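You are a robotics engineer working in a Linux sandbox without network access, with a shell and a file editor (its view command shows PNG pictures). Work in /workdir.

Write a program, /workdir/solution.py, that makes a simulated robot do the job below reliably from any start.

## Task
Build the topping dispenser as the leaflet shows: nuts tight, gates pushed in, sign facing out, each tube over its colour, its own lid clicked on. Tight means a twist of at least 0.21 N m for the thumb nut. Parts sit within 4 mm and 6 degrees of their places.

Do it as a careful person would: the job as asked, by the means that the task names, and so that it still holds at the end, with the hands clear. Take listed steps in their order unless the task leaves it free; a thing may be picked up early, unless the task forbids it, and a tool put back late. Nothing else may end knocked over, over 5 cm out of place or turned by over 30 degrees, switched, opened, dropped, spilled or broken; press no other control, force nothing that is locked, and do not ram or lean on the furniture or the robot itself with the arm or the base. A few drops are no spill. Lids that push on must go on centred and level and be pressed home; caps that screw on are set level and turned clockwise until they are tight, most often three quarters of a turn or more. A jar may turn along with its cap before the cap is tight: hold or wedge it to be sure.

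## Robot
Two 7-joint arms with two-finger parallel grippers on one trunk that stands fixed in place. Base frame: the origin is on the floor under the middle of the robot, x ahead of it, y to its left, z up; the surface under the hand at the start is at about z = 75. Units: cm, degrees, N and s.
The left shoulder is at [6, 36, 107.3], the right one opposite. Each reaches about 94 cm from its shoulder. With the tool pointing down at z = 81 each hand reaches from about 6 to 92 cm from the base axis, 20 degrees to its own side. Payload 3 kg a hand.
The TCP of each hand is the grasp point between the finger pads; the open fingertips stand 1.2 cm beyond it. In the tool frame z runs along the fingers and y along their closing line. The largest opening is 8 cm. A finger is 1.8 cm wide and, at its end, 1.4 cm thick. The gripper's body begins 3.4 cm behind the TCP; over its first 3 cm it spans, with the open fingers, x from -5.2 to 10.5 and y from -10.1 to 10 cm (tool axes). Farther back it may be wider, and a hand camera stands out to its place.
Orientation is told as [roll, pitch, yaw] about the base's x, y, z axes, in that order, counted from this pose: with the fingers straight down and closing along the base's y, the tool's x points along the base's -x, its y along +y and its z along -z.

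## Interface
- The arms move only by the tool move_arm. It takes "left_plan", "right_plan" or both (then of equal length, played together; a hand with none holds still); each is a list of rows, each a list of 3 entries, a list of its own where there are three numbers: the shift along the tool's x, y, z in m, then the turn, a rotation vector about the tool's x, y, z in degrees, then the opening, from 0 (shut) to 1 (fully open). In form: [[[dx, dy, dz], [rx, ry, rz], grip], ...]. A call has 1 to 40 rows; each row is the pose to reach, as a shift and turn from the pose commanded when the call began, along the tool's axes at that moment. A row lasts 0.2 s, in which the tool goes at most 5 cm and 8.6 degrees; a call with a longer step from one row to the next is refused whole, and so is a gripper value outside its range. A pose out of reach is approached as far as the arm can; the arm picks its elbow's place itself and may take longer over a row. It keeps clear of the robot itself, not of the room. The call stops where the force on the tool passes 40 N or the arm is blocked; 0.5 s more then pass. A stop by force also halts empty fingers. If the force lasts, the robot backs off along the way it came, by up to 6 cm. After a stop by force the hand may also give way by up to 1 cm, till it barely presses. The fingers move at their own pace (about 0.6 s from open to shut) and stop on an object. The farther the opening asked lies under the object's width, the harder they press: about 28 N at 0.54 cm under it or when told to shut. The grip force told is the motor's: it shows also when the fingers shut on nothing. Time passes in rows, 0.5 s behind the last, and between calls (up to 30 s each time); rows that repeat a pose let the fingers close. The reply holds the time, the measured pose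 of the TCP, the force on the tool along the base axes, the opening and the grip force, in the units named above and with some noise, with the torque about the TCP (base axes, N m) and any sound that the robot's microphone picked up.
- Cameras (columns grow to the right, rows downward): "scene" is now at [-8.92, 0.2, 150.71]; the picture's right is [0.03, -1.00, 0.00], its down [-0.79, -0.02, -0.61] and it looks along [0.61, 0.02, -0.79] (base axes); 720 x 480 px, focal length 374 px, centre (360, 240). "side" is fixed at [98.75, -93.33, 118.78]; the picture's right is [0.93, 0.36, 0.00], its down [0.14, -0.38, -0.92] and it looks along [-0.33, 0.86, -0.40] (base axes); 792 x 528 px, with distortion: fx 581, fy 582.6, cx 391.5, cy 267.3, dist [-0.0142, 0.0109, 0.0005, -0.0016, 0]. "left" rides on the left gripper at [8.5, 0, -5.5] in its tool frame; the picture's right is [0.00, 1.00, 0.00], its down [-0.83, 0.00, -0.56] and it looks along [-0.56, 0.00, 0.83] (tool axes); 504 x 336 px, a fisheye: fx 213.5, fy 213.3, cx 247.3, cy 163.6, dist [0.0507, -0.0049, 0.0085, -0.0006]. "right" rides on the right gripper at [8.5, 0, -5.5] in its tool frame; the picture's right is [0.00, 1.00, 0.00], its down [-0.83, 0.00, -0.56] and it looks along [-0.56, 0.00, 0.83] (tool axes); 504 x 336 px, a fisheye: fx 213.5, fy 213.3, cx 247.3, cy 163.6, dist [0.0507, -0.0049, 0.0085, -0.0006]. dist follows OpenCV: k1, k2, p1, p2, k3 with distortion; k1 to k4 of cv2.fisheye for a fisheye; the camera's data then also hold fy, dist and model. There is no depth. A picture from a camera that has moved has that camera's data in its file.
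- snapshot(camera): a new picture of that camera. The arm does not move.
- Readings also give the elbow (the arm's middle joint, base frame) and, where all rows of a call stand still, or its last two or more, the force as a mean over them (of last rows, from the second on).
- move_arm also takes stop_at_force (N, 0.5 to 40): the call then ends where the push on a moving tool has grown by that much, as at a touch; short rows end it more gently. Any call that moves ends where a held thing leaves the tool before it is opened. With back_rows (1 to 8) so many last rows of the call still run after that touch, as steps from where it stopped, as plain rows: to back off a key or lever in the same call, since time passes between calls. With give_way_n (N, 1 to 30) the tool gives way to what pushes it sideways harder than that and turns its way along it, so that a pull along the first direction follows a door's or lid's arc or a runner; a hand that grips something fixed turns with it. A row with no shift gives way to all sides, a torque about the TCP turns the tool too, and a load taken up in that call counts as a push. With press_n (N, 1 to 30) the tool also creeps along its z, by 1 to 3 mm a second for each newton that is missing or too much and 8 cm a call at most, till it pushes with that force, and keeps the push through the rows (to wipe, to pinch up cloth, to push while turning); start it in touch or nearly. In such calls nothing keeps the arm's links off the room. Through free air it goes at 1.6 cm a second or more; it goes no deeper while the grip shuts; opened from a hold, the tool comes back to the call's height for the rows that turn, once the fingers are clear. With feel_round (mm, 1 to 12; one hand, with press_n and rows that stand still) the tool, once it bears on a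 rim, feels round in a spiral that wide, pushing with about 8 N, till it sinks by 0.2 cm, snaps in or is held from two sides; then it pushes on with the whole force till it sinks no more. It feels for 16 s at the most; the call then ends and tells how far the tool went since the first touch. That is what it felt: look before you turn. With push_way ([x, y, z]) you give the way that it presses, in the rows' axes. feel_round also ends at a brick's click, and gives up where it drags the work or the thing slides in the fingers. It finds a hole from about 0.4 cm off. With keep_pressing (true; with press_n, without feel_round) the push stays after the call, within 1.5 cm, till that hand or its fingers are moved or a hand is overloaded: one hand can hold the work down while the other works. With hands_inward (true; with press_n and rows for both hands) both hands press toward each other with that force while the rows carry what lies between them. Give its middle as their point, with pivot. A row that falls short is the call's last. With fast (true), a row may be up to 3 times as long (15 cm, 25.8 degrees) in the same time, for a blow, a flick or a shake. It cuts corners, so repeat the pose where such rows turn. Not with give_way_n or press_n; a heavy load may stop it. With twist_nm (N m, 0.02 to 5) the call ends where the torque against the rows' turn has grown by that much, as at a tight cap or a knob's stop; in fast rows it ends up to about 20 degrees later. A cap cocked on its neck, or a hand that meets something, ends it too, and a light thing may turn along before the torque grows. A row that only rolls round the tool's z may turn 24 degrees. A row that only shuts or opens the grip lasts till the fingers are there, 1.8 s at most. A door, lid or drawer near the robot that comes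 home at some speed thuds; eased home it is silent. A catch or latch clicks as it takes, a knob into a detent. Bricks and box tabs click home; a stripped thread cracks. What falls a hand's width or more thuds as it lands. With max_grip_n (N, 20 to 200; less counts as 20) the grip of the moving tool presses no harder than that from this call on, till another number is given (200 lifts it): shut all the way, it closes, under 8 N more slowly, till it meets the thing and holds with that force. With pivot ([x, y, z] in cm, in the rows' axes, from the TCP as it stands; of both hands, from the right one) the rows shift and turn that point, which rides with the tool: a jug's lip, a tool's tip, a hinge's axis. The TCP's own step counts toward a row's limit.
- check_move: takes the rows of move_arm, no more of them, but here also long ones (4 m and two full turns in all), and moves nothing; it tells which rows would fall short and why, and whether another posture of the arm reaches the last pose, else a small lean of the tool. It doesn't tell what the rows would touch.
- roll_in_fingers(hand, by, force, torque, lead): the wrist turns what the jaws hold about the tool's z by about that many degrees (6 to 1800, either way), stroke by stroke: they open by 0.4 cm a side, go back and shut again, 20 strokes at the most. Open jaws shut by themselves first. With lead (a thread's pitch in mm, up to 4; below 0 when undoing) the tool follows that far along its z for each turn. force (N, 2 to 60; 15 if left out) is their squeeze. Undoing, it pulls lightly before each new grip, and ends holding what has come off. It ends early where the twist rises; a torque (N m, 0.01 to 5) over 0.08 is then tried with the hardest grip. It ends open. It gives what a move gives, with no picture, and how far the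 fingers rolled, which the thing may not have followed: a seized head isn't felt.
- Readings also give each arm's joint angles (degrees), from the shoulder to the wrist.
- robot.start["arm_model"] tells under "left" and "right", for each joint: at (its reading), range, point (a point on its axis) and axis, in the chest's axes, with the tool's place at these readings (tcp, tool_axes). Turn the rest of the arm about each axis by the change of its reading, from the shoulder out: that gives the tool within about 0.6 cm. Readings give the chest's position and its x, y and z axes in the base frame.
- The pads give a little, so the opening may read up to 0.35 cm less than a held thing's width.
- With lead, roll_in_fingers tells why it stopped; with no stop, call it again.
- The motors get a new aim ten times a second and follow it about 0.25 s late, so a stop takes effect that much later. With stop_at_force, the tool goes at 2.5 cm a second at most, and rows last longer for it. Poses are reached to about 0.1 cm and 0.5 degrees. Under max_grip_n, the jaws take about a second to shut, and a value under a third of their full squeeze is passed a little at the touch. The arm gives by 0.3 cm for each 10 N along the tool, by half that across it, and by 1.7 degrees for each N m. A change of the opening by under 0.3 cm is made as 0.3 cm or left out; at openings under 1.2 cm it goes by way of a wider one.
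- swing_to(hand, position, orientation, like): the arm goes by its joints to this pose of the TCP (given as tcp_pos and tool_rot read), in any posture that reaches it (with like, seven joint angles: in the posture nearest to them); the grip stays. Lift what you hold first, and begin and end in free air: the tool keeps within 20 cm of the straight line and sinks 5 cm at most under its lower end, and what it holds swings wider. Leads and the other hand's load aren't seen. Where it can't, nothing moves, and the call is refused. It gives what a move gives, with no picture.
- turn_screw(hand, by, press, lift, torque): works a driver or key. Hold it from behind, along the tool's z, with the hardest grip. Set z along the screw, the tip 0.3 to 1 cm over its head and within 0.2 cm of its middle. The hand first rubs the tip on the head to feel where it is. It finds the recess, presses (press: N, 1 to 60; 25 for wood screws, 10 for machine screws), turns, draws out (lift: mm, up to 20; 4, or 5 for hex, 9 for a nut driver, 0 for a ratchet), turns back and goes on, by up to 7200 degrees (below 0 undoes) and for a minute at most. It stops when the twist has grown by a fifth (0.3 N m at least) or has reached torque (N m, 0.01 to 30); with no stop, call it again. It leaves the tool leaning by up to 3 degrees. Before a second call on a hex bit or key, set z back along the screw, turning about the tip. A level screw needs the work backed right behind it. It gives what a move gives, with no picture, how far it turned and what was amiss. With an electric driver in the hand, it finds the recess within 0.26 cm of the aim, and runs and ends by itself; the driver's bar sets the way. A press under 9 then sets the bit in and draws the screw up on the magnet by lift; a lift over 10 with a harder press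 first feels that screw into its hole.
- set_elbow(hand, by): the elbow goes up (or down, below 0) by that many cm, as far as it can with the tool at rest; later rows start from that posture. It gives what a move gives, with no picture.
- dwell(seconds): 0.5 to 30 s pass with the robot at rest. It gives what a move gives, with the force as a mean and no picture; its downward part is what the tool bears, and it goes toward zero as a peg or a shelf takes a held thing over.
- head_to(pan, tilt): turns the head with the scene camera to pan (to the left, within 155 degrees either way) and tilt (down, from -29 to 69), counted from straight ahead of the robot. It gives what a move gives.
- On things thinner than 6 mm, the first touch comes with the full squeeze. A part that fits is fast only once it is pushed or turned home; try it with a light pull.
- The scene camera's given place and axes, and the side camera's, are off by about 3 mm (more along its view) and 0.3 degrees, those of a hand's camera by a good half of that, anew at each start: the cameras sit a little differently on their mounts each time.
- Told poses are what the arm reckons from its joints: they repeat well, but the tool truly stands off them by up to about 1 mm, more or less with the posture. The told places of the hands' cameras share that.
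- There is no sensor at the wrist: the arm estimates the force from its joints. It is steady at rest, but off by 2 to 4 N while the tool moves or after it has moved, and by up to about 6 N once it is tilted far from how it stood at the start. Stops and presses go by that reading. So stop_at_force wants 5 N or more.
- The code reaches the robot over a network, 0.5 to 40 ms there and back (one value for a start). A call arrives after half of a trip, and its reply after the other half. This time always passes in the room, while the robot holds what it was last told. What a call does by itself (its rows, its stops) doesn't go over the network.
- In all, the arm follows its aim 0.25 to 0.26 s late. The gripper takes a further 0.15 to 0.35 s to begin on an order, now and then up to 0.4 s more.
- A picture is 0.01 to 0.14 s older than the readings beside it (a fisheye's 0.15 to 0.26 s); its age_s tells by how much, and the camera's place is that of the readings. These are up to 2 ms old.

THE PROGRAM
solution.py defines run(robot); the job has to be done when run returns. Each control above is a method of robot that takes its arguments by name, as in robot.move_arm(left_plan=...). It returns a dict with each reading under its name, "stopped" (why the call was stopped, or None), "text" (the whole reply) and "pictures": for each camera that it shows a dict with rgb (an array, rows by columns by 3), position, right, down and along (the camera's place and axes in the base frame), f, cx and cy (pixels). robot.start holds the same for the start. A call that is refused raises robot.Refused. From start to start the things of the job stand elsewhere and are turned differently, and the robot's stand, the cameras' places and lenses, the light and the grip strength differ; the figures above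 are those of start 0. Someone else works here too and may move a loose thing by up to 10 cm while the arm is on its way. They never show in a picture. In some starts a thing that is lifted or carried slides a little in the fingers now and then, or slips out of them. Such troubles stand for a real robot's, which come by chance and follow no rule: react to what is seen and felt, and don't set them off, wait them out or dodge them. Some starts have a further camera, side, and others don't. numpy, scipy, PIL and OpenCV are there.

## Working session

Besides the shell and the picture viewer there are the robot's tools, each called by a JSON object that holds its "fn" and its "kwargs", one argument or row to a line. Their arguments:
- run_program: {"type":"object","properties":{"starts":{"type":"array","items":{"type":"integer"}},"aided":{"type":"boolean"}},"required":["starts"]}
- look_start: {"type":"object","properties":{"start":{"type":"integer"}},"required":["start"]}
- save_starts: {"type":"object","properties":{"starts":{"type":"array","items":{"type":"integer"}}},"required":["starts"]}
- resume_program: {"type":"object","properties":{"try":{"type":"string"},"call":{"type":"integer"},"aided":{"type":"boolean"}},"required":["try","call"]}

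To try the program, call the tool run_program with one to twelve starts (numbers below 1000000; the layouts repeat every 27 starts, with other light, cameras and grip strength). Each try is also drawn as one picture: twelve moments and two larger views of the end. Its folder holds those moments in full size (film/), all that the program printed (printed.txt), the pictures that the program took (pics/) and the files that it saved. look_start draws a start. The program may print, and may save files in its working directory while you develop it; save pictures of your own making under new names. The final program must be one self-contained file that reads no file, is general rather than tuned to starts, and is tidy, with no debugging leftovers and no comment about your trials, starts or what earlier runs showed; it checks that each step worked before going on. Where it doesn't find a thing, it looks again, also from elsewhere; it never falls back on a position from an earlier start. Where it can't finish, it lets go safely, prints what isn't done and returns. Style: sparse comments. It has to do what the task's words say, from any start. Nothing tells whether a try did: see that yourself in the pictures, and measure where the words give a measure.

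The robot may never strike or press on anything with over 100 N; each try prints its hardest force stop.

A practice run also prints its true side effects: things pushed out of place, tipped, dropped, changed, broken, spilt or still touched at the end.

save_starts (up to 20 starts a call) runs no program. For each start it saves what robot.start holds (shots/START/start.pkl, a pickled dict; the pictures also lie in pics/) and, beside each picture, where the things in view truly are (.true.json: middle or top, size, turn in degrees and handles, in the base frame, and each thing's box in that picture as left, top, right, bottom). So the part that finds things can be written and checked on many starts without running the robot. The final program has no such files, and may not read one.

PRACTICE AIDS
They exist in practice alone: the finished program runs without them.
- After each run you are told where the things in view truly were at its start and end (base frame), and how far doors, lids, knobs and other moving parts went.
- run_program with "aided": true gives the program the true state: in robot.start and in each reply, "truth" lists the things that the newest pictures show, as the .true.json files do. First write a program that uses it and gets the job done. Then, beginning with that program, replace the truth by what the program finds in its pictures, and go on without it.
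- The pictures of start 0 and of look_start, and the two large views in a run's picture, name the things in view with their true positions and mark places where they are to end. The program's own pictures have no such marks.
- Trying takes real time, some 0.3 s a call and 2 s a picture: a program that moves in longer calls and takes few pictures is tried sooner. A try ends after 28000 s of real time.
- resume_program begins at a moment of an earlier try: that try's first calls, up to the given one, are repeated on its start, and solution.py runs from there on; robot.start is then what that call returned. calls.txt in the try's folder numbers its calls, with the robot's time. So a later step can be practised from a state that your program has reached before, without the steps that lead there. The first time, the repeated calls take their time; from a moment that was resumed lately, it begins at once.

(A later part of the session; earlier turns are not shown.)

```bash
cd /workdir && ls && wc -l src/*.py solution.py && cat dev/x_nudge.py && cat dev/harness.py
```

```text
benches
build.py
dev
pics
runs
shots
solution.py
src
start0
view
   310 src/10_geometry.py
   260 src/20_parts.py
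   300 src/30_view.py
   205 src/40_find.py
   144 src/45_bench.py
   411 src/50_arm.py
   522 src/60_plan.py
   544 src/70_handle.py
   290 src/90_run.py
  3100 solution.py
  6086 total
# practice only: tries strokes on many parts
def _nsteps(self):
    yield "finding the parts", self.survey
    rng = np.random.default_rng(int(abs(self.robot_seed) * 1000))
    things = sorted(self.bench.loose, key=lambda t: (tilt_of(t.pose) < 20, rng.random()))
    things = [t for t in things if tilt_of(t.pose) > 20 or t.kind not in (TUBE, VALVE)]
    things = list({t.kind.name[-3:]: t for t in things[::-1]}.values())[::-1]
    def one(t, pressing):
        pl = self.planner; ways = pl.ways_out(t); ways = [w for w in ways if np.linalg.norm(w) < 5]
        if not ways: return
        skin = t.surface(100); th = pl.site(t).things
        ways = [w * 1.5 for w in ways if self.rig.rooms(balls(skin + w * 1.5, .01), th).min() > 1]
        if not ways: return
        w = ways[rng.integers(len(ways))]; pl.ways_out = lambda thing: [w]
        S = globals()['Stroke']; globals()['Stroke'] = lambda c, h, tool, way, p: S(c + 500 * (p != pressing), h, tool, way, p)
        try: s = pl.stroke(t)
        finally: del pl.ways_out; globals()['Stroke'] = S
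        if s:
            c = t.centre; tl = tilt_of(t.pose); self.nudge(t, s); d = t.centre - c
            log('RESULT', t.kind.name, 'drag' if s.pressing else 'push', 'lean %.0f' % lean_of(s.tool), 'along %.1f aside %.1f' % (d @ unit(w), np.cross(unit(w), d)[2]), 'tilt %.0f -> %.0f' % (tl, tilt_of(t.pose)))
    for k, t in enumerate(things[:4]):
        yield 'nudge', partial(one, t, bool(rng.random() < 0.65))
def _nbuild(self):
    self.robot_seed = self.rig.robot.start['left_tcp_pos'][1]
    for name, step in _nsteps(self):
        try: step()
        except Exception: log('TROUBLE', traceback.format_exc()[-300:])
Builder.build = _nbuild


# ---- practice harness
import sys, time, pickle, traceback
cv2.setNumThreads(1)
np.set_printoptions(suppress=True, linewidth=200, precision=2)
KINDS = {k.name: k for k in list(globals().values()) + LIDS if isinstance(k, Kind)}
_S = dict(file=None, t0=time.time(), calls=0, pics=0, quiet=False)
def log(*a):
    if _S['quiet']: return
    text = ' '.join('%.2f' % x if isinstance(x, (float, np.floating)) else str(x) for x in a)
    if _S['file'] is None: print(text)
    else: print('[%d %ds]' % (_S['calls'], time.time() - _S['t0']), text, file=_S['file'], flush=True)
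def P(pose): return '(%.2f %.2f %.2f|%.1f t%.1f)' % (*pose[:3, 3], yaw_of(pose), tilt_of(pose))
def dump(bench):
    if _S['file']:
        pickle.dump([(t.kind.name, t.pose, t.score, t.flavour) for t in [bench.table, bench.wall] + bench.things], open('bench_%04d.pkl' % _S['calls'], 'wb'))
def undump(rows):
    b = Bench.__new__(Bench); b.table, b.wall, *b.things = [Thing(KINDS[r[0]], np.array(r[1]), *r[2:4]) for r in rows]; rim = b.table.surface()[:, :2]; b.area = rim.min(0) - 2, rim.max(0) + 2; return b
def overlay(v, things, s=2, box=None, gamma=.8):
    im = cv2.resize(np.clip(255 * (v.rgb[..., ::-1] / 255) ** gamma, 0, 255).astype('u1'), None, fx=s, fy=s, interpolation=cv2.INTER_CUBIC)
    v = copy.copy(v); v.carried = []
    for t in things:
        m = Matches(v, t.kind.shape, t.pose, 4, [(u.kind.shape, u.pose) for u in things if u is not t])
        tr = m.trust() / m.weight
        for p, w in zip(m.pixels, tr): cv2.circle(im, tuple(np.round((p + .5) * s - .5).astype(int).tolist()), 1 if s > 1 else 0, (0, 255, 0) if w > .4 else (0, 0, 255), -1)
    return im if box is None else im[box[1] * s:box[3] * s, box[0] * s:box[2] * s]
_call, _look = Rig.call, Rig.look
def _flush(rig):
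    last = _S.pop('view', None)
    if last and _S['file']:
        n, v, hand, gap = last
        with open('views.pkl', 'ab') as f:
            pickle.dump(dict(call=n, pic=_S['pics'], hand=hand.name, tool=v.tool, mount=inverse(v.tool) @ v.pose, gap=gap, grey=v.grey,
                things=[(t.kind.name, t.pose, t.score, t.flavour) for t in [rig.bench.table, rig.bench.wall] + rig.bench.things] if rig.bench else None), f)
def _logged(self, control, **a):
    _flush(self)
    r = _call(self, control, **a); _S['calls'] += 1
    if control == 'snapshot' and _S['file']:
        p = r['pictures'][a['camera']]; p = dict({k: p[k] for k in ('f', 'fy', 'cx', 'cy', 'dist')}, jpg=cv2.imencode('.jpg', np.asarray(p['rgb'])[..., ::-1], [cv2.IMWRITE_JPEG_QUALITY, 96, cv2.IMWRITE_JPEG_SAMPLING_FACTOR, cv2.IMWRITE_JPEG_SAMPLING_FACTOR_444])[1].tobytes(), truth=r.get('truth'))
        with open('jpg_%02d.pkl' % (_S['calls'] // 100), 'ab') as f: pickle.dump((_S['calls'], p), f)
    extra = [l for l in r['text'].split('\n') if l and not l.startswith(('left_', 'right_', 'chest', 'head', 'clock'))]
    opts = {k: v for k, v in a.items() if not k.endswith('_plan')}
    if control != 'snapshot' and (r['stopped'] or opts):
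        h = a.get('hand') or ('left' if 'left_plan' in a else 'right')
        log('   ', control, {k: np.round(v, 2).tolist() if isinstance(v, (list, float)) else v for k, v in opts.items()}, h, self.reply[h + '_tcp_pos'], 'F', self.reply[h + '_contact_force'], 'T', self.reply[h + '_ft_torque'], 'gap', self.reply[h + '_finger_gap'], ' | '.join(extra)[:400])
    elif any('sound' in l.lower() or 'heard' in l.lower() for l in extra): log('   ', control, ' | '.join(extra)[:300])
    return r
def _looked(self, hand):
    v = _look(self, hand); _S['rig'] = self; _S['pics'] += 1; _S['view'] = (_S['calls'], v, hand, hand.gap); return v
Rig.call, Rig.look = _logged, _looked
_run = run
def run(robot):
    _S['file'] = open('log.txt', 'w'); _S['t0'] = time.time(); _S['calls'] = _S['pics'] = 0
    st = globals().get('RESUME')
    if st:
        _S['calls'] = st['calls']; fake = dict(right=[1, 0, 0], down=[0, 1, 0], along=[0, 0, 1], position=[0, 0, 0])
        robot.start.update(pictures=dict(left=fake, right=fake), arm_model=dict(left=st['hands'][0][3], right=st['hands'][1][3]))
    try: (globals().get('practice') or _run)(robot)
    except Exception: log(traceback.format_exc()); print(traceback.format_exc()[-250:])
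    if 'rig' in _S: _flush(_S['rig'])
    log('end; cpu', time.process_time())

def _state(b):
    T = [b.bench.table, b.bench.wall] + b.bench.things
    return dict(step=_S['step'], calls=_S['calls'], reply={k: v for k, v in b.rig.reply.items() if k.startswith(('left_', 'right_', 'chest'))}, things=[(t.kind.name, t.pose, t.score, t.flavour, T.index(t.parent) if t.parent else None) for t in T], area=b.bench.area,
        fitted={(k.name, p): T.index(t) for (k, p), t in b.fitted.items()}, hands=[(h.mount, h.grey, h.opening, h.model) for h in b.rig.hands],
        rest={k: v for k, v in vars(b).items() if isinstance(v, np.ndarray)})
def restore(b, st):
    b.bench = b.rig.bench = undump(st['things']); b.bench.area = st['area']; b.planner = Planner(b.rig)
    T = [b.bench.table, b.bench.wall] + b.bench.things
    for t, r in zip(T, st['things']): t.parent = T[r[4]] if r[4] else None
    b.fitted = {(KINDS[k], p): T[i] for (k, p), i in st['fitted'].items()}
    for h, r in zip(b.rig.hands, st['hands']): h.mount, h.grey, h.opening, h.model = r
    vars(b).update(st['rest']); b.planner.holder_home = st['rest'].get('holder_home')
def skip(b, name):
    _S['step'] = _S.get('step', -1) + 1
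    st = globals().get('RESUME')
    if st and _S['step'] < st['step'] or _S['step'] > globals().get('LAST', 99) + 1 or _S['step'] in globals().get('SKIP', ()): return True
    if st and _S['step'] == st['step']: restore(b, st)
    log('STEP', _S['step'], name)
    b.holder_home = b.planner and b.planner.holder_home
    if b.bench: pickle.dump(_state(b), open('state_%02d.pkl' % _S['step'], 'wb'))
    return _S['step'] > globals().get('LAST', 99)
```

```bash
cd /workdir && cat src/70_handle.py
```

```text
# ---------------------------------------------------------------- handling parts

SURVEY = [(x, pitch, ys) for x, pitch in ((70, 0), (60, 15), (41, 20)) for ys in ((38, -12), (12, -38))]
NUT_TORQUE, NUT_LEAD, NUT_STROKE = 0.3, 1.25, 270
BRACE_FORCES = (29, 26, 23, 20)
SLOT_TRIES = ((0, 0, 0.4), (0, 0.12, 0.4), (0, -0.1, 0.4), (0.15, 0, 0.45), (-0.15, 0, 0.45), (0, 0, 0.8))  # x, z, lag
IN_HAND = (0.1, 0.03, 0, 0, 0, 0)
SUNK = (0, 0.03, 0.3, 0, 4, 0)
SLID = (0.3, 0.03, 0.3, 1, 4, 0.5)
HOLDS = ((0, IN_HAND, 6, 0), (0, SUNK, 24, 0.1), (0, SLID, 24, 0.17), (1.2, SLID, 24, 0.22), (2.4, SLID, 24, 0.22))
IN_PLACE = (0.12, 0.12, 0, 0, 0, 1)
FIXED = (0.001, 0.001, 0, 0, 0, 0)
CLAMPED = (0.08, 0, 0.4, 0, 2, 0)
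IN_SLOT = (0.2, 0.2, 0, 0, 0, 1)
ASKEW = (0.3, 0.3, 0.2, 3, 3, 3)


class Worker:
    """Looks at parts, takes them, puts them down and fits them."""

    def __init__(self, robot):
        self.rig, self.blanks = Rig(robot), []
        self.bench = self.planner = None

    def tour(self, height=107):
        """Takes pictures of the whole table with both hands, from above everything."""
        rig, views = self.rig, {hand: [] for hand in self.rig.hands}
        for hand in rig.hands:
            if self.bench:
                rig.park(hand)
            hand.opening = FULLY_OPEN
        rig.play({hand: between(hand.pose, raised(hand.pose, 108 - hand.pose[2, 3]), 3, 7) for hand in rig.hands})
        for x, pitch, ys in SURVEY:
            goals = {hand: pointing_down((x, y, height), 0, pitch) for hand, y in zip(rig.hands, ys)}
            rig.play({hand: between(hand.pose, goal, 3.5, 7) + [goal] for hand, goal in goals.items()})
            for hand in rig.hands:
                views[hand].append(rig.look(hand))
        return views

    def refit(self, thing, views, sigma=ON_TABLE, least=POSSIBLE, own_axes=False):
        """Refines a thing's pose and tells whether it was seen where it is expected."""
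        kind, parts = thing.kind, [thing]
        if kind is HOLDER:
            kind, parts = self.bench.whole(thing), [thing, *self.bench.riders(thing)]
        look = partial(examine, kind, views=views, others=self.bench.others(*parts), sigma=sigma, own_axes=own_axes)
        seen = max(look(thing.pose, reach=15, starts=100), look(thing.pose, reach=4), key=score_of)
        if sigma is ON_TABLE and apart(thing.pose, seen.pose)[0] > 0.5:
            seen = max(seen, look(seen.pose, reach=15, starts=100), key=score_of)
        log("  refit", thing.kind.name, P(seen.pose), difference(thing.pose, seen.pose), seen.score)  #DEV
        if seen.score < least:
            return False
        self.bench.relocate(thing, seen.pose)
        thing.score = seen.score
        return True

    def look_round(self, hand, point, closely=False):
        """Views of a point from some sides."""
        views, heights = [], (10, 14, 20, 33) if closely else (20, 33)
        self.rig.make_ready(hand)
        for yaw in (0, -70, 70):
            out = unit((point - hand.shoulder) * (1, 1, 0))
            heading = np.degrees(np.arctan2(out[1], out[0])) + yaw
            for back, pitch, height in itertools.product((0, 6, -8, 12, -16, 20), (0, 20), heights):
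                pose = pointing_down((*(point - back * out)[:2], TABLE_Z + height), heading, pitch)
                own = hand.balls(pose, FULLY_OPEN)
                if (hand.slack(pose) > 1 and self.rig.rooms(own, [self.bench.wall, *self.bench.things]).min() > 2
                        and self.rig.route(hand.alone, hand.pose, pose)):
                    self.rig.travel(hand, pose, FULLY_OPEN)
                    views.append(self.rig.look(hand))
                    break
        if not views and apart(hand.pose, hand.rest)[0] > 5:
            self.rig.park(hand)
            return self.look_round(hand, point)
        return views or [self.rig.look(hand)]

    def nearer_hand(self, point):
        return self.rig.hands[int(point[1] < 0)]

    def find_again(self, thing, astray=()):
        """Looks at a thing's last place, then at likely places round it and all over the table, till it is clearly seen.

        Neighbours that it may have knocked astray are looked for too.
        """
        bench, views, visited, unseen = self.bench, [], [], []
        kind, known = bench.whole(thing), bench.others(thing, *bench.riders(thing), *self.rig.lost, *astray)

        def inspect(guess, closely=False):
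            if closely or all(np.linalg.norm(guess.centre - place) > 10 for place in visited):
                visited.append(guess.centre)
                fresh = self.look_round(self.nearer_hand(guess.centre), guess.centre, closely)
                for other in [] if astray else self.unseen_round(guess.centre, fresh, known):
                    known.remove(other)
                    unseen.append(other)
                views.extend(view.without(known) for view in fresh)
            found = bench.best_near(guess, views, known)  #DEV
            log("  searched", kind.name, guess.centre, [(P(each.pose), round(float(each.score), 2)) for each in (guess, found)]); return found  #DEV
            return bench.best_near(guess, views, known)

        def credit(found):
            return found.score * 0.85 ** sum(np.linalg.norm(found.centre - place) < 2.5 for place in self.blanks)

        def likelihood(found):
            return credit(found) + 0.1 * (np.linalg.norm(found.centre - visited[0]) < 1.5)

        seen = [inspect(Thing(kind, thing.pose))]
        for reach, enough in ((28, CLEAR), (150, SURE)):
            if max(map(credit, seen)) < enough:
                if reach > 28:
                    views.extend(view.without(known) for own in self.tour(110).values() for view in own)
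                guesses = bench.guesses(kind, views, known, thing.centre, reach)
                for guess in [each for k, each in enumerate(guesses) if not any(map(each.is_near, guesses[:k]))][:5]:
                    if max(map(credit, seen)) < min(CLEAR, 1.8 * guess.score):
                        seen.append(inspect(guess))
        seen.sort(key=likelihood, reverse=True)
        if seen[0].score < 0.6 and thing.kind in SMALL:
            seen = [inspect(each, True) for k, each in enumerate(seen[:3])
                    if likelihood(each) >= 0.8 * likelihood(seen[0]) and not any(map(each.is_near, seen[:k]))]
        best = max(seen, key=likelihood)
        if best.score < (SURE if astray else np.interp(np.linalg.norm(best.centre - visited[0]), (0.5, 2.5), (FAINT, SEEN))):
            raise Trouble(f"the {kind.name} can't be found")
        bench.relocate(thing, best.pose)
        thing.score = best.score
        for other in [other for other in unseen if not best.covers(other)]:
            with contextlib.suppress(Trouble):
                self.find_again(other, unseen[unseen.index(other):])

    def unseen_round(self, place, views, known):
        return [other for other in self.bench.loose if other in known and np.linalg.norm(other.centre - place) < 15
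                and not self.refit(other, views, least=SEEN)]

    def measure_stand(self, *hands):
        stand = self.bench.the(STAND)
        views = [view for hand in hands for view in self.look_round(hand, stand.centre)]
        if not self.refit(stand, views, least=SURE):
            self.find_again(stand)
        for bridge in self.bench.every(BRIDGE):
            if bridge.parent:
                self.refit(bridge, views, IN_PLACE)
        return views

    def outmatched(self, thing, view):
        """Whether a picture shows a thing more clearly at another place near by."""
        kind, known = self.bench.whole(thing), self.bench.others(thing, *self.bench.riders(thing))
        return any(guess.score > thing.score + 0.08 and np.linalg.norm(guess.centre - Thing(kind, thing.pose).centre) > 0.7
                   for guess in self.bench.guesses(kind, [view], known, thing.centre, kind.shape.radius + 11))

    def confirm(self, thing, hand):
        """Looks at a thing from where the hand is. Tells whether it is still about where it was."""
        before, score, view = thing.pose, thing.score, self.rig.look(hand)
        for other in self.bench.loose:
            if other is not thing and np.linalg.norm(other.centre - thing.centre) < 13:
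                self.refit(other, [view], least=SURE)
        seen = self.refit(thing, [view], least=min(0.6 * score, SEEN))
        seen = seen and sum(map(thing.is_near, self.bench.every(thing.kind))) == 1
        distance, angle = apart(before, thing.pose)
        if not seen or ((thing.score < 0.8 * score or distance > 0.5) and self.outmatched(thing, view)):
            self.find_again(thing)
            if apart(before, thing.pose)[0] < 0.3:
                thing.score = FAINT  # it is there, but hard to see from that side
            return False
        return distance < 0.8 and (angle < 6 or not thing.kind.period)

    def missed(self, hand, thing, how):
        hand.failures.append(hand.pose)
        self.blanks.append(thing.centre)
        self.rig.lost.append(thing)
        raise Trouble(f"{how} the {thing.kind.name}")

    def reach_down(self, hand, thing, goal, step, force):
        if self.rig.move(hand, goal, step, stop_at_force=force) and apart(hand.pose, goal)[0] > 0.25:
            self.missed(hand, thing, "the fingers met something over")

    def take(self, thing, plan):
        """Takes a thing by the grasp that plan() gives, following it if it has been moved."""
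        rig = self.rig
        for _ in range(8):
            grasp = plan()
            if grasp is None:
                rig.lost.append(thing)
                raise Trouble(f"there is no way to take the {thing.kind.name}")
            hand, tool = grasp.hand, thing.pose @ grasp.take
            log(" take", thing.kind.name, P(thing.pose), hand.name, grasp.grip, "lean %.0f" % lean_of(tool), grasp.cost)  #DEV
            tips = over_table(hand.balls(tool, grasp.grip.width)) + TABLE_Z
            hover = thing.surface()[:, 2].max() + 2.2 - tips
            rig.make_ready(hand)
            above, end = raised(tool, max(hover + 5, TABLE_Z + 12 - tips)), grasp.goal @ inverse(grasp.hold)
            if not (rig.stops(hand, hand.pose, above) and rig.stops(hand, above, raised(end, 6), thing, grasp.hold)):
                log("  no way", bool(rig.stops(hand, hand.pose, above)))  #DEV
                hand.failures.append(tool)
                continue
            rig.travel(hand, above, FULLY_OPEN)
            if self.confirm(thing, hand):
                self.reach_down(hand, thing, raised(thing.pose @ grasp.take, hover), 0.5, 14)
                if self.confirm(thing, hand):
                    break
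        else:
            self.missed(hand, thing, "the camera can't make out")
        if thing.kind is HOLDER and self.planner.holder_home is None:
            self.planner.holder_home = thing.pose
        tool = thing.pose @ grasp.take
        rig.set_jaws(hand, grasp.grip.width + grasp.grip.play)
        self.reach_down(hand, thing, raised(tool, hover - 1.5), 0.5, 14)
        self.reach_down(hand, thing, tool, 0.35, 6)
        rig.settle_at(hand, tool)
        rig.set_jaws(hand, 0, GENTLE if thing.kind in SMALL else FIRM)
        log("  gripped", hand.gap, hand.reading("grasp_force"), hand.reading("contact_force"), difference(tool, hand.pose))  #DEV
        width = grasp.grip.width
        if not (0.3 if grasp.grip.rough else max(width - 0.5, 0.2 * width)) < hand.gap < width + 0.3:
            rig.set_jaws(hand, max(hand.gap + 0.6, grasp.grip.width + grasp.grip.play))
            self.missed(hand, thing, "the fingers didn't shut well on")
        miss = difference(np.eye(4), inverse(hand.pose) @ tool) * (1, 0, 1, 0, 1, 0)
        hand.load, hand.hold = thing, nudged(np.eye(4), miss) @ grasp.hold
        hand.grip = replace(grasp.grip, width=min(width, hand.gap + 0.3))
        rig.move(hand, raised(tool, 2), 0.6)
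        return grasp

    def check_hold(self, hand, view):
        """Measures how the load lies in the fingers."""
        options = []
        for sag, sigma, reach, doubt in HOLDS:
            guess = shift(*-sag * hand.pose[2, :3]) @ hand.hold
            hold, score = fit(hand.load.kind.shape, guess, [view.in_tool_frame()], sigma, (), reach,
                              inverse(guess)[:3, 3], 12 * reach)
            options.append((score - (doubt or min(apart(hand.hold, hold)[0] ** 2 * 4, 0.12)), hold))
        hold = max(options, key=lambda option: option[0])[1]
        log("  hold", difference(hand.hold, options[0][1])[:2], options[0][0], *([] if hold is options[0][1] else [x for s, h in options[1:] for x in ("SLID", difference(hand.hold, h), s)]), "gap", hand.gap)  #DEV
        hand.hold = hold
        self.bench.relocate(hand.load, hand.pose @ hold)

    def release(self, hand):
        hand.load = None
        self.rig.set_jaws(hand, hand.gap + 0.2 + min(hand.grip.play, 1))
        self.rig.move(hand, raised(hand.pose, 4), 0.8)

    def put_down(self, hand, goal):
        rig, thing = self.rig, hand.load
        rig.travel(hand, raised(goal @ inverse(hand.hold), 3))
        self.check_hold(hand, rig.look(hand))
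        tool = goal @ inverse(hand.hold)
        if not rig.move(hand, raised(tool, 0.4), 0.4, stop_at_force=6):
            rig.move(hand, raised(tool, -0.1), 0.15, stop_at_force=6)
        if hand.pose[2, 3] > tool[2, 3] + 0.8:
            raise Trouble(f"something is in the way under the {thing.kind.name}")
        self.release(hand)
        self.bench.relocate(thing, thing.kind.settled(goal))

    def set_aside(self, hand):
        if hand.load:
            self.put_down(hand, self.planner.parking(hand))

    def lower_load(self, hand):
        """Lets the load down on whatever is under it."""
        if hand.load:
            self.rig.move(hand, raised(hand.pose, TABLE_Z - hand.load.surface()[:, 2].min()), 0.3, stop_at_force=6)
            self.release(hand)

    def relay(self, thing, plan):
        grasp = self.take(thing, plan)
        self.put_down(grasp.hand, grasp.goal)

    def clear_away(self, thing, reserved):
        self.make_room(thing, reserved)
        if thing.kind in LARGE and not self.planner.stopover(thing, reserved=reserved):
            place, tenants = self.planner.vacancy(thing, reserved)
            for other in tenants:
                self.clear_away(other, [*reserved, place, *[Thing(ELBOW_ROOM, each.pose) for each in (thing, place)]])
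        self.relay(thing, lambda: self.planner.stopover(thing, reserved=reserved))

    def make_room(self, thing, reserved=()):
        reserved = [*reserved, Thing(ELBOW_ROOM, shift(*thing.centre))]
        for other in self.planner.crowders(thing):
            self.relay(other, lambda: self.planner.stopover(other, reserved=reserved))

    def nudge(self, thing, stroke):
        """Slides a part with the shut fingertips and sees where it has got to."""
        rig, hand, before = self.rig, stroke.hand, thing.centre
        log(" nudge", thing.kind.name, P(thing.pose), hand.name, P(stroke.tool), stroke.way, stroke.pressing, stroke.cost)  #DEV
        hover = thing.surface()[:, 2].max() + 4 - stroke.tool[2, 3]
        hand.failures.append(stroke.tool)
        rig.make_ready(hand)
        rig.travel(hand, raised(stroke.tool, hover + 4), FULLY_OPEN)
        if self.confirm(thing, hand):
            tool = shift(*thing.centre - before) @ stroke.tool
            rig.set_jaws(hand, 0)
            self.reach_down(hand, thing, raised(tool, 0.6 * stroke.pressing), 0.5, 8)
            if stroke.pressing:
                rig.move(hand, raised(tool, -0.8), 0.1, stop_at_force=6)
            start = raised(hand.pose, -0.15 * stroke.pressing)
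            rig.play({hand: [start] * 2 + between(start, shift(*stroke.way) @ start, 0.4, 5)}, stop_at_force=22)
            rig.move(hand, raised(hand.pose, hover), 0.5, stop_at_force=25)
            self.bench.relocate(thing, shift(*(hand.pose - start)[:2, 3]) @ thing.pose)
            self.find_again(thing)

    def aim(self, hand, seat):
        """Brings the load to the mouth of its seat, looking at both on the way."""
        rig, parent, views = self.rig, seat.parent, []
        for height in (6, 1.5):
            rig.move(hand, seat.hover(hand, height))
            views.append(rig.look(hand))
            self.check_hold(hand, views[-1])
            if (views[-1].sees(parent.surface(100), self.bench.blockers(parent)).mean() > 0.25
                    and not self.refit(parent, views, FIXED if parent.kind is STAND else IN_PLACE, FAINT)):
                raise Trouble(f"the {parent.kind.name} isn't where it was")
        near, mouth = [seat.pose(seat.depth + short) @ inverse(hand.hold) for short in (0.8, 0.4)]
        if rig.move(hand, near, 0.5, max_grip_n=FIRM, stop_at_force=12) and apart(hand.pose, near)[0] > 0.3:
            raise Trouble(f"the {hand.load.kind.name} has met something before its seat")
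        rig.settle_at(hand, mouth, apply(hand.hold, hand.load.kind.leads), seat.way)

    def shortfall(self, hand, seat):
        return (seat.pose() - hand.load.pose)[:3, 3] @ seat.way

    def slide_in(self, hand, seat):
        """Lowers the load into its seat, feeling round where it catches and pushing where it is tight, and lets go."""
        rig, home, mouth = self.rig, max(seat.stiff + 0.2, seat.depth / 6), max(seat.depth - 0.22, 0.2)
        rig.travel(hand, seat.hover(hand))
        for _ in range(3):
            self.aim(hand, seat)
            rig.move(hand, seat.pose(-0.3) @ inverse(hand.hold), 0.15, stop_at_force=7)
            log("  short", self.shortfall(hand, seat))  #DEV
            if self.shortfall(hand, seat) > mouth:
                before = hand.pose  #DEV
                rig.play({hand: [hand.pose] * 3}, press_n=12, feel_round=3,
                         push_way=(seat.way @ hand.pose[:3, :3]).tolist())
                log("  felt", self.shortfall(hand, seat), difference(np.eye(4), inverse(before) @ hand.pose))  #DEV
            if home < self.shortfall(hand, seat) < mouth:
                rig.move(hand, seat.pose(-1) @ inverse(hand.hold), 0.15, stop_at_force=22)
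                log("  pushed", self.shortfall(hand, seat))  #DEV
            short = self.shortfall(hand, seat)
            if short < home:
                return self.release(hand)
            rig.move(hand, shift(*seat.way * (short - seat.depth - 1.5)) @ hand.pose, 0.4)
        raise Trouble(f"the {hand.load.kind.name} doesn't go home")

    def bear_down(self, hand):
        for force in BRACE_FORCES:
            if not self.bears_down(hand):
                self.rig.play({hand: [hand.pose] * 8}, press_n=force, keep_pressing=True, push_way=(-hand.pose[2, :3]).tolist())
        if not self.bears_down(hand):
            raise Trouble("the other hand doesn't bear on the stand")

    def bears_down(self, hand):
        return hand.reading("contact_force")[2] > 12

    @contextlib.contextmanager
    def held_down(self, hand, seat):
        """Has the other hand hold the stand down, as it would tip under a push from the front.

        At the end the load is either let go in its slot or drawn clear of it.
        """
        rig, helper = self.rig, self.rig.other(hand)
        rig.park(helper)
        rig.travel(hand, seat.hover(hand))
        rig.set_jaws(helper, BRACE_GAP)
        tool = next((tool for tool in self.planner.braces(helper, seat, hand.hold, 0.7)
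                     if rig.route(helper.alone, helper.pose, raised(tool, 2))), None)
        if tool is None:
            hand.failures.append(seat.pose() @ inverse(hand.hold))
            raise Trouble("the other hand can't hold the stand")
        log("  brace", helper.name, P(inverse(self.bench.the(STAND).pose) @ tool), tool[:3, 2])  #DEV
        rig.travel(helper, raised(tool, 2))
        rig.settle_at(helper, raised(tool, 0.4))
        try:
            self.bear_down(helper)
            log("  braced", difference(tool, helper.pose), helper.reading("contact_force"))  #DEV
            yield
        finally:
            if hand.load and self.shortfall(hand, seat) < seat.depth - 1.5:
                self.release(hand)
            elif hand.load and self.shortfall(hand, seat) < seat.depth + 1:
                rig.move(hand, seat.pose(seat.depth + 1.5) @ inverse(hand.hold), 0.2)
            rig.move(helper, raised(tool, 2.5), 0.4)

    def shove(self, hand, seat, lag):
        """Pushes the load home in short steps that each correct its line, unless it lags at the mouth."""
        self.bear_down(self.rig.other(hand))
        commanded, mouth, start = hand.pose, seat.depth - 0.6, self.shortfall(hand, seat)
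        for short in np.r_[np.arange(start - 0.5, mouth - 0.5, -0.25), spread(-0.5, min(start, mouth - 0.3), 0.5)[-2::-1]]:
            goal = seat.pose(short) @ inverse(hand.hold)
            commanded = commanded @ inverse(hand.pose) @ goal
            if self.rig.move(hand, goal, 0.13, stop_at_force=25):
                commanded = hand.pose
                break
            log("  shove", short, difference(np.eye(4), inverse(seat.pose(short)) @ hand.load.pose)[:4], hand.reading("contact_force"), self.rig.other(hand).reading("contact_force"))  #DEV
            if (hand.reading("contact_force") @ seat.way < -30 or self.shortfall(hand, seat) > max(short + lag, mouth)
                    or not self.bears_down(self.rig.other(hand))):
                break
        eased = seat.pose(max(self.shortfall(hand, seat) + 0.2, -0.2)) @ inverse(hand.hold)
        self.rig.move(hand, hand.pose @ inverse(commanded) @ eased, 0.3)

    def push_in(self, hand, seat):
        """Pushes the load into a slot that grips it, trying at several places of the mouth, and lets go."""
        with self.held_down(hand, seat):
            for x, z, lag in SLOT_TRIES:
                slot = replace(seat, offset=seat.offset @ shift(x, 0, z))
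                self.aim(hand, slot)
                self.shove(hand, slot, lag)
                if self.shortfall(hand, slot) < seat.depth - 1.5:
                    return
                self.rig.move(hand, slot.pose(seat.depth + 1.5) @ inverse(hand.hold), 0.2)
            raise Trouble(f"the {hand.load.kind.name} has missed its slot")

    def push_home(self, thing, grasp, seat):
        """Takes hold of a part again and pushes on while it is seen to stick out of its slot."""
        rig, hand = self.rig, grasp.hand
        for _ in range(3):
            views = [rig.look(hand), *self.measure_stand(hand)]
            self.refit(seat.parent, views, IN_PLACE, SURE)
            short = self.sticking_out(thing, seat, views)
            if short < 0.25:
                return
            thing.pose, hand.hold, hand.grip = seat.pose(short), grasp.hold, grasp.grip
            tool = thing.pose @ inverse(hand.hold)
            rig.set_jaws(hand, hand.grip.width + hand.grip.play)
            with self.held_down(hand, seat):
                rig.move(hand, raised(tool, 4), 1)
                self.reach_down(hand, thing, tool, 0.5, 8)
                rig.set_jaws(hand, 0)
                hand.load = thing
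                self.shove(hand, seat, 0.8)

    def sticking_out(self, thing, seat, views):
        seen = max((examine(thing.kind, seat.pose(short), views, self.bench.others(thing), IN_SLOT, reach=9, starts=30)
                    for short in np.linspace(0, seat.depth, 11)), key=score_of)
        log("  sticks out", difference(np.eye(4), inverse(seat.pose()) @ seen.pose), seen.score)  #DEV
        return (seat.pose() - seen.pose)[:3, 3] @ seat.way if seen.score > SEEN else 0

    def come_over(self, point, opening):
        """Brings the handier hand over a point, pointing down, with its last joint in the middle of its range."""
        tool = pointing_down(point)
        hand = max(self.rig.hands, key=lambda each: 10 * min(each.slack(tool), 4) + each.side * point[1]
                   - apart(each.pose, tool)[0] / 3)
        tool = tool @ turn(z=hand.side * (hand.posture(tool)[0][6] + 45))
        self.rig.make_ready(hand)
        self.rig.travel(hand, raised(tool, 3), opening)
        return hand, tool

    def roll(self, hand, tool, angle):
        """Winds the wrist back and rolls a nut by one stroke, clear of the joint's limits. Tells whether it is tight."""
        rig, tool = self.rig, raised(tool, hand.pose[2, 3] - tool[2, 3])
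        start = -hand.side * (hand.posture(hand.pose)[0][6] + 45)
        path = [tool @ turn(z=part) for part in np.linspace(start, -angle / 2, int(abs(start + angle / 2) / 8) + 2)]
        rig.play({hand: path + path[-1:]})
        rig.raise_elbow(hand, 2)
        reply = rig.call("roll_in_fingers", hand=hand.name, by=angle, force=20, lead=np.sign(angle) * NUT_LEAD,
                         torque=NUT_TORQUE if angle > 0 else 3 * NUT_TORQUE)
        log("  rolled", hand.reading("joint angles"))  #DEV
        hand.opening = hand.gap
        return "torque asked for" in (reply["stopped"] or "")

    def screw(self, nut, strokes):
        rig = self.rig
        hand, tool = self.come_over(apply(nut.pose, (0, 0, 2.65)), 4.6)
        rig.settle_at(hand, tool)
        tight = any(self.roll(hand, tool, angle) for angle in strokes)
        rig.move(hand, raised(hand.pose, 9), 1.5)
        self.measure_stand(hand)
        return tight

    def tighten(self, nut):
        """Screws a nut down. One that stops short of the bridge is undone a little first."""
        for undoing in (0, 2):
            tight = self.screw(nut, [-NUT_STROKE] * undoing + [NUT_STROKE] * 14)
            if tight and self.touch(apply(nut.pose, (0, 0, NUT_HEIGHT)), 6) < 0.3:
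                return
        raise Trouble("the thumb nut doesn't get tight on the bridge")

    def touch(self, point, force):
        """Presses down at a point with the shut fingers. Gives how far over it they stop."""
        rig = self.rig
        hand, tool = self.come_over(point + FINGERTIP * UP, 0)
        rig.settle_at(hand, raised(tool, 1.5))
        rig.move(hand, raised(tool, -2.3), 0.1, stop_at_force=force)
        height = hand.pose[2, 3] - tool[2, 3]
        rig.move(hand, raised(tool, 3), 0.5)
        log("  touched", height)  #DEV
        return height

    def click(self, lid):
        for force in (28, 37):
            height = self.touch(apply(lid.pose, (0, 0, 1.4)), force)
            log("  pressed", height, self.rig.heard)  #DEV
            if "snap" in self.rig.heard:
                break
        if height > (0.35 if "snap" in self.rig.heard else 0.15):
            raise Trouble(f"the {lid.kind.name} doesn't click on")

    def fetch(self, thing, target):
        """Takes a thing by a grasp that also suits the site that target(thing) gives, changing its hold if need be."""
        def direct():
            return self.planner.grasp(self.planner.site(thing), target(thing))

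        if not direct():
            self.make_room(thing)
            for _ in range(4):
                if not direct():
                    self.relay(thing, lambda: self.planner.stopover(thing, target(thing)))
        return self.take(thing, direct)

    def install(self, things, seat):
        """Fits the handiest of some like parts and returns it."""
        planner, target = self.planner, partial(self.planner.target, seat=seat)
        grasps = {thing: planner.grasp(planner.site(thing), target(thing)) for thing in things}
        thing = min(list(filter(seat.has_hold_of, things)) or things,
                    key=lambda each: grasps[each].cost if grasps[each] else 2000 - planner.site(each).open())
        if seat.has_hold_of(thing):
            grasp = grasps[thing] or planner.grasp(planner.site(thing), planner.site(thing, seat.pose()))
        else:
            grasp = self.fetch(thing, target)
            (self.push_in if seat.gripping else self.slide_in)(grasp.hand, seat)
        if seat.gripping:
            self.push_home(thing, grasp, seat)
        thing.pose = seat.pose()
        if not self.in_place(thing, grasp.hand, seat.stiff):
            self.rig.lost.append(thing)
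            raise Trouble(f"the {thing.kind.name} isn't in its place")
        thing.parent = seat.parent
        return thing

    def in_place(self, thing, hand, proud=0.0):
        """Whether a part is seen where it belongs, from where the hand is or else from round it."""
        for look in (lambda: [self.rig.look(hand)], lambda: self.look_round(hand, thing.centre)):
            seen = examine(thing.kind, raised(thing.pose, proud / 2), look(), self.bench.others(thing), ASKEW,
                           reach=15, starts=100)
            distance, angle = apart(raised(thing.pose, proud / 2), seen.pose)
            log("  seated", difference(thing.pose, seen.pose), seen.score)  #DEV
            if seen.score > POSSIBLE and distance < 0.5 + proud / 2 and angle < (2.5 if thing.kind in LARGE else 8):
                return True
        return False

    def recover(self):
        """Puts down what the hands still hold after a trouble, and looks for what has got lost or moved."""
        rig = self.rig
        for hand in rig.hands:
            if hand.load:
                self.set_aside(hand)
            elif hand.opening < FULLY_OPEN:
                rig.set_jaws(hand, hand.gap + (hand.opening == 0))
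                rig.move(hand, raised(hand.pose, 4), 1)
        self.measure_stand(self.nearer_hand(self.bench.the(STAND).centre))
        while rig.lost:
            self.find_again(rig.lost[-1])
            rig.lost.pop()
```

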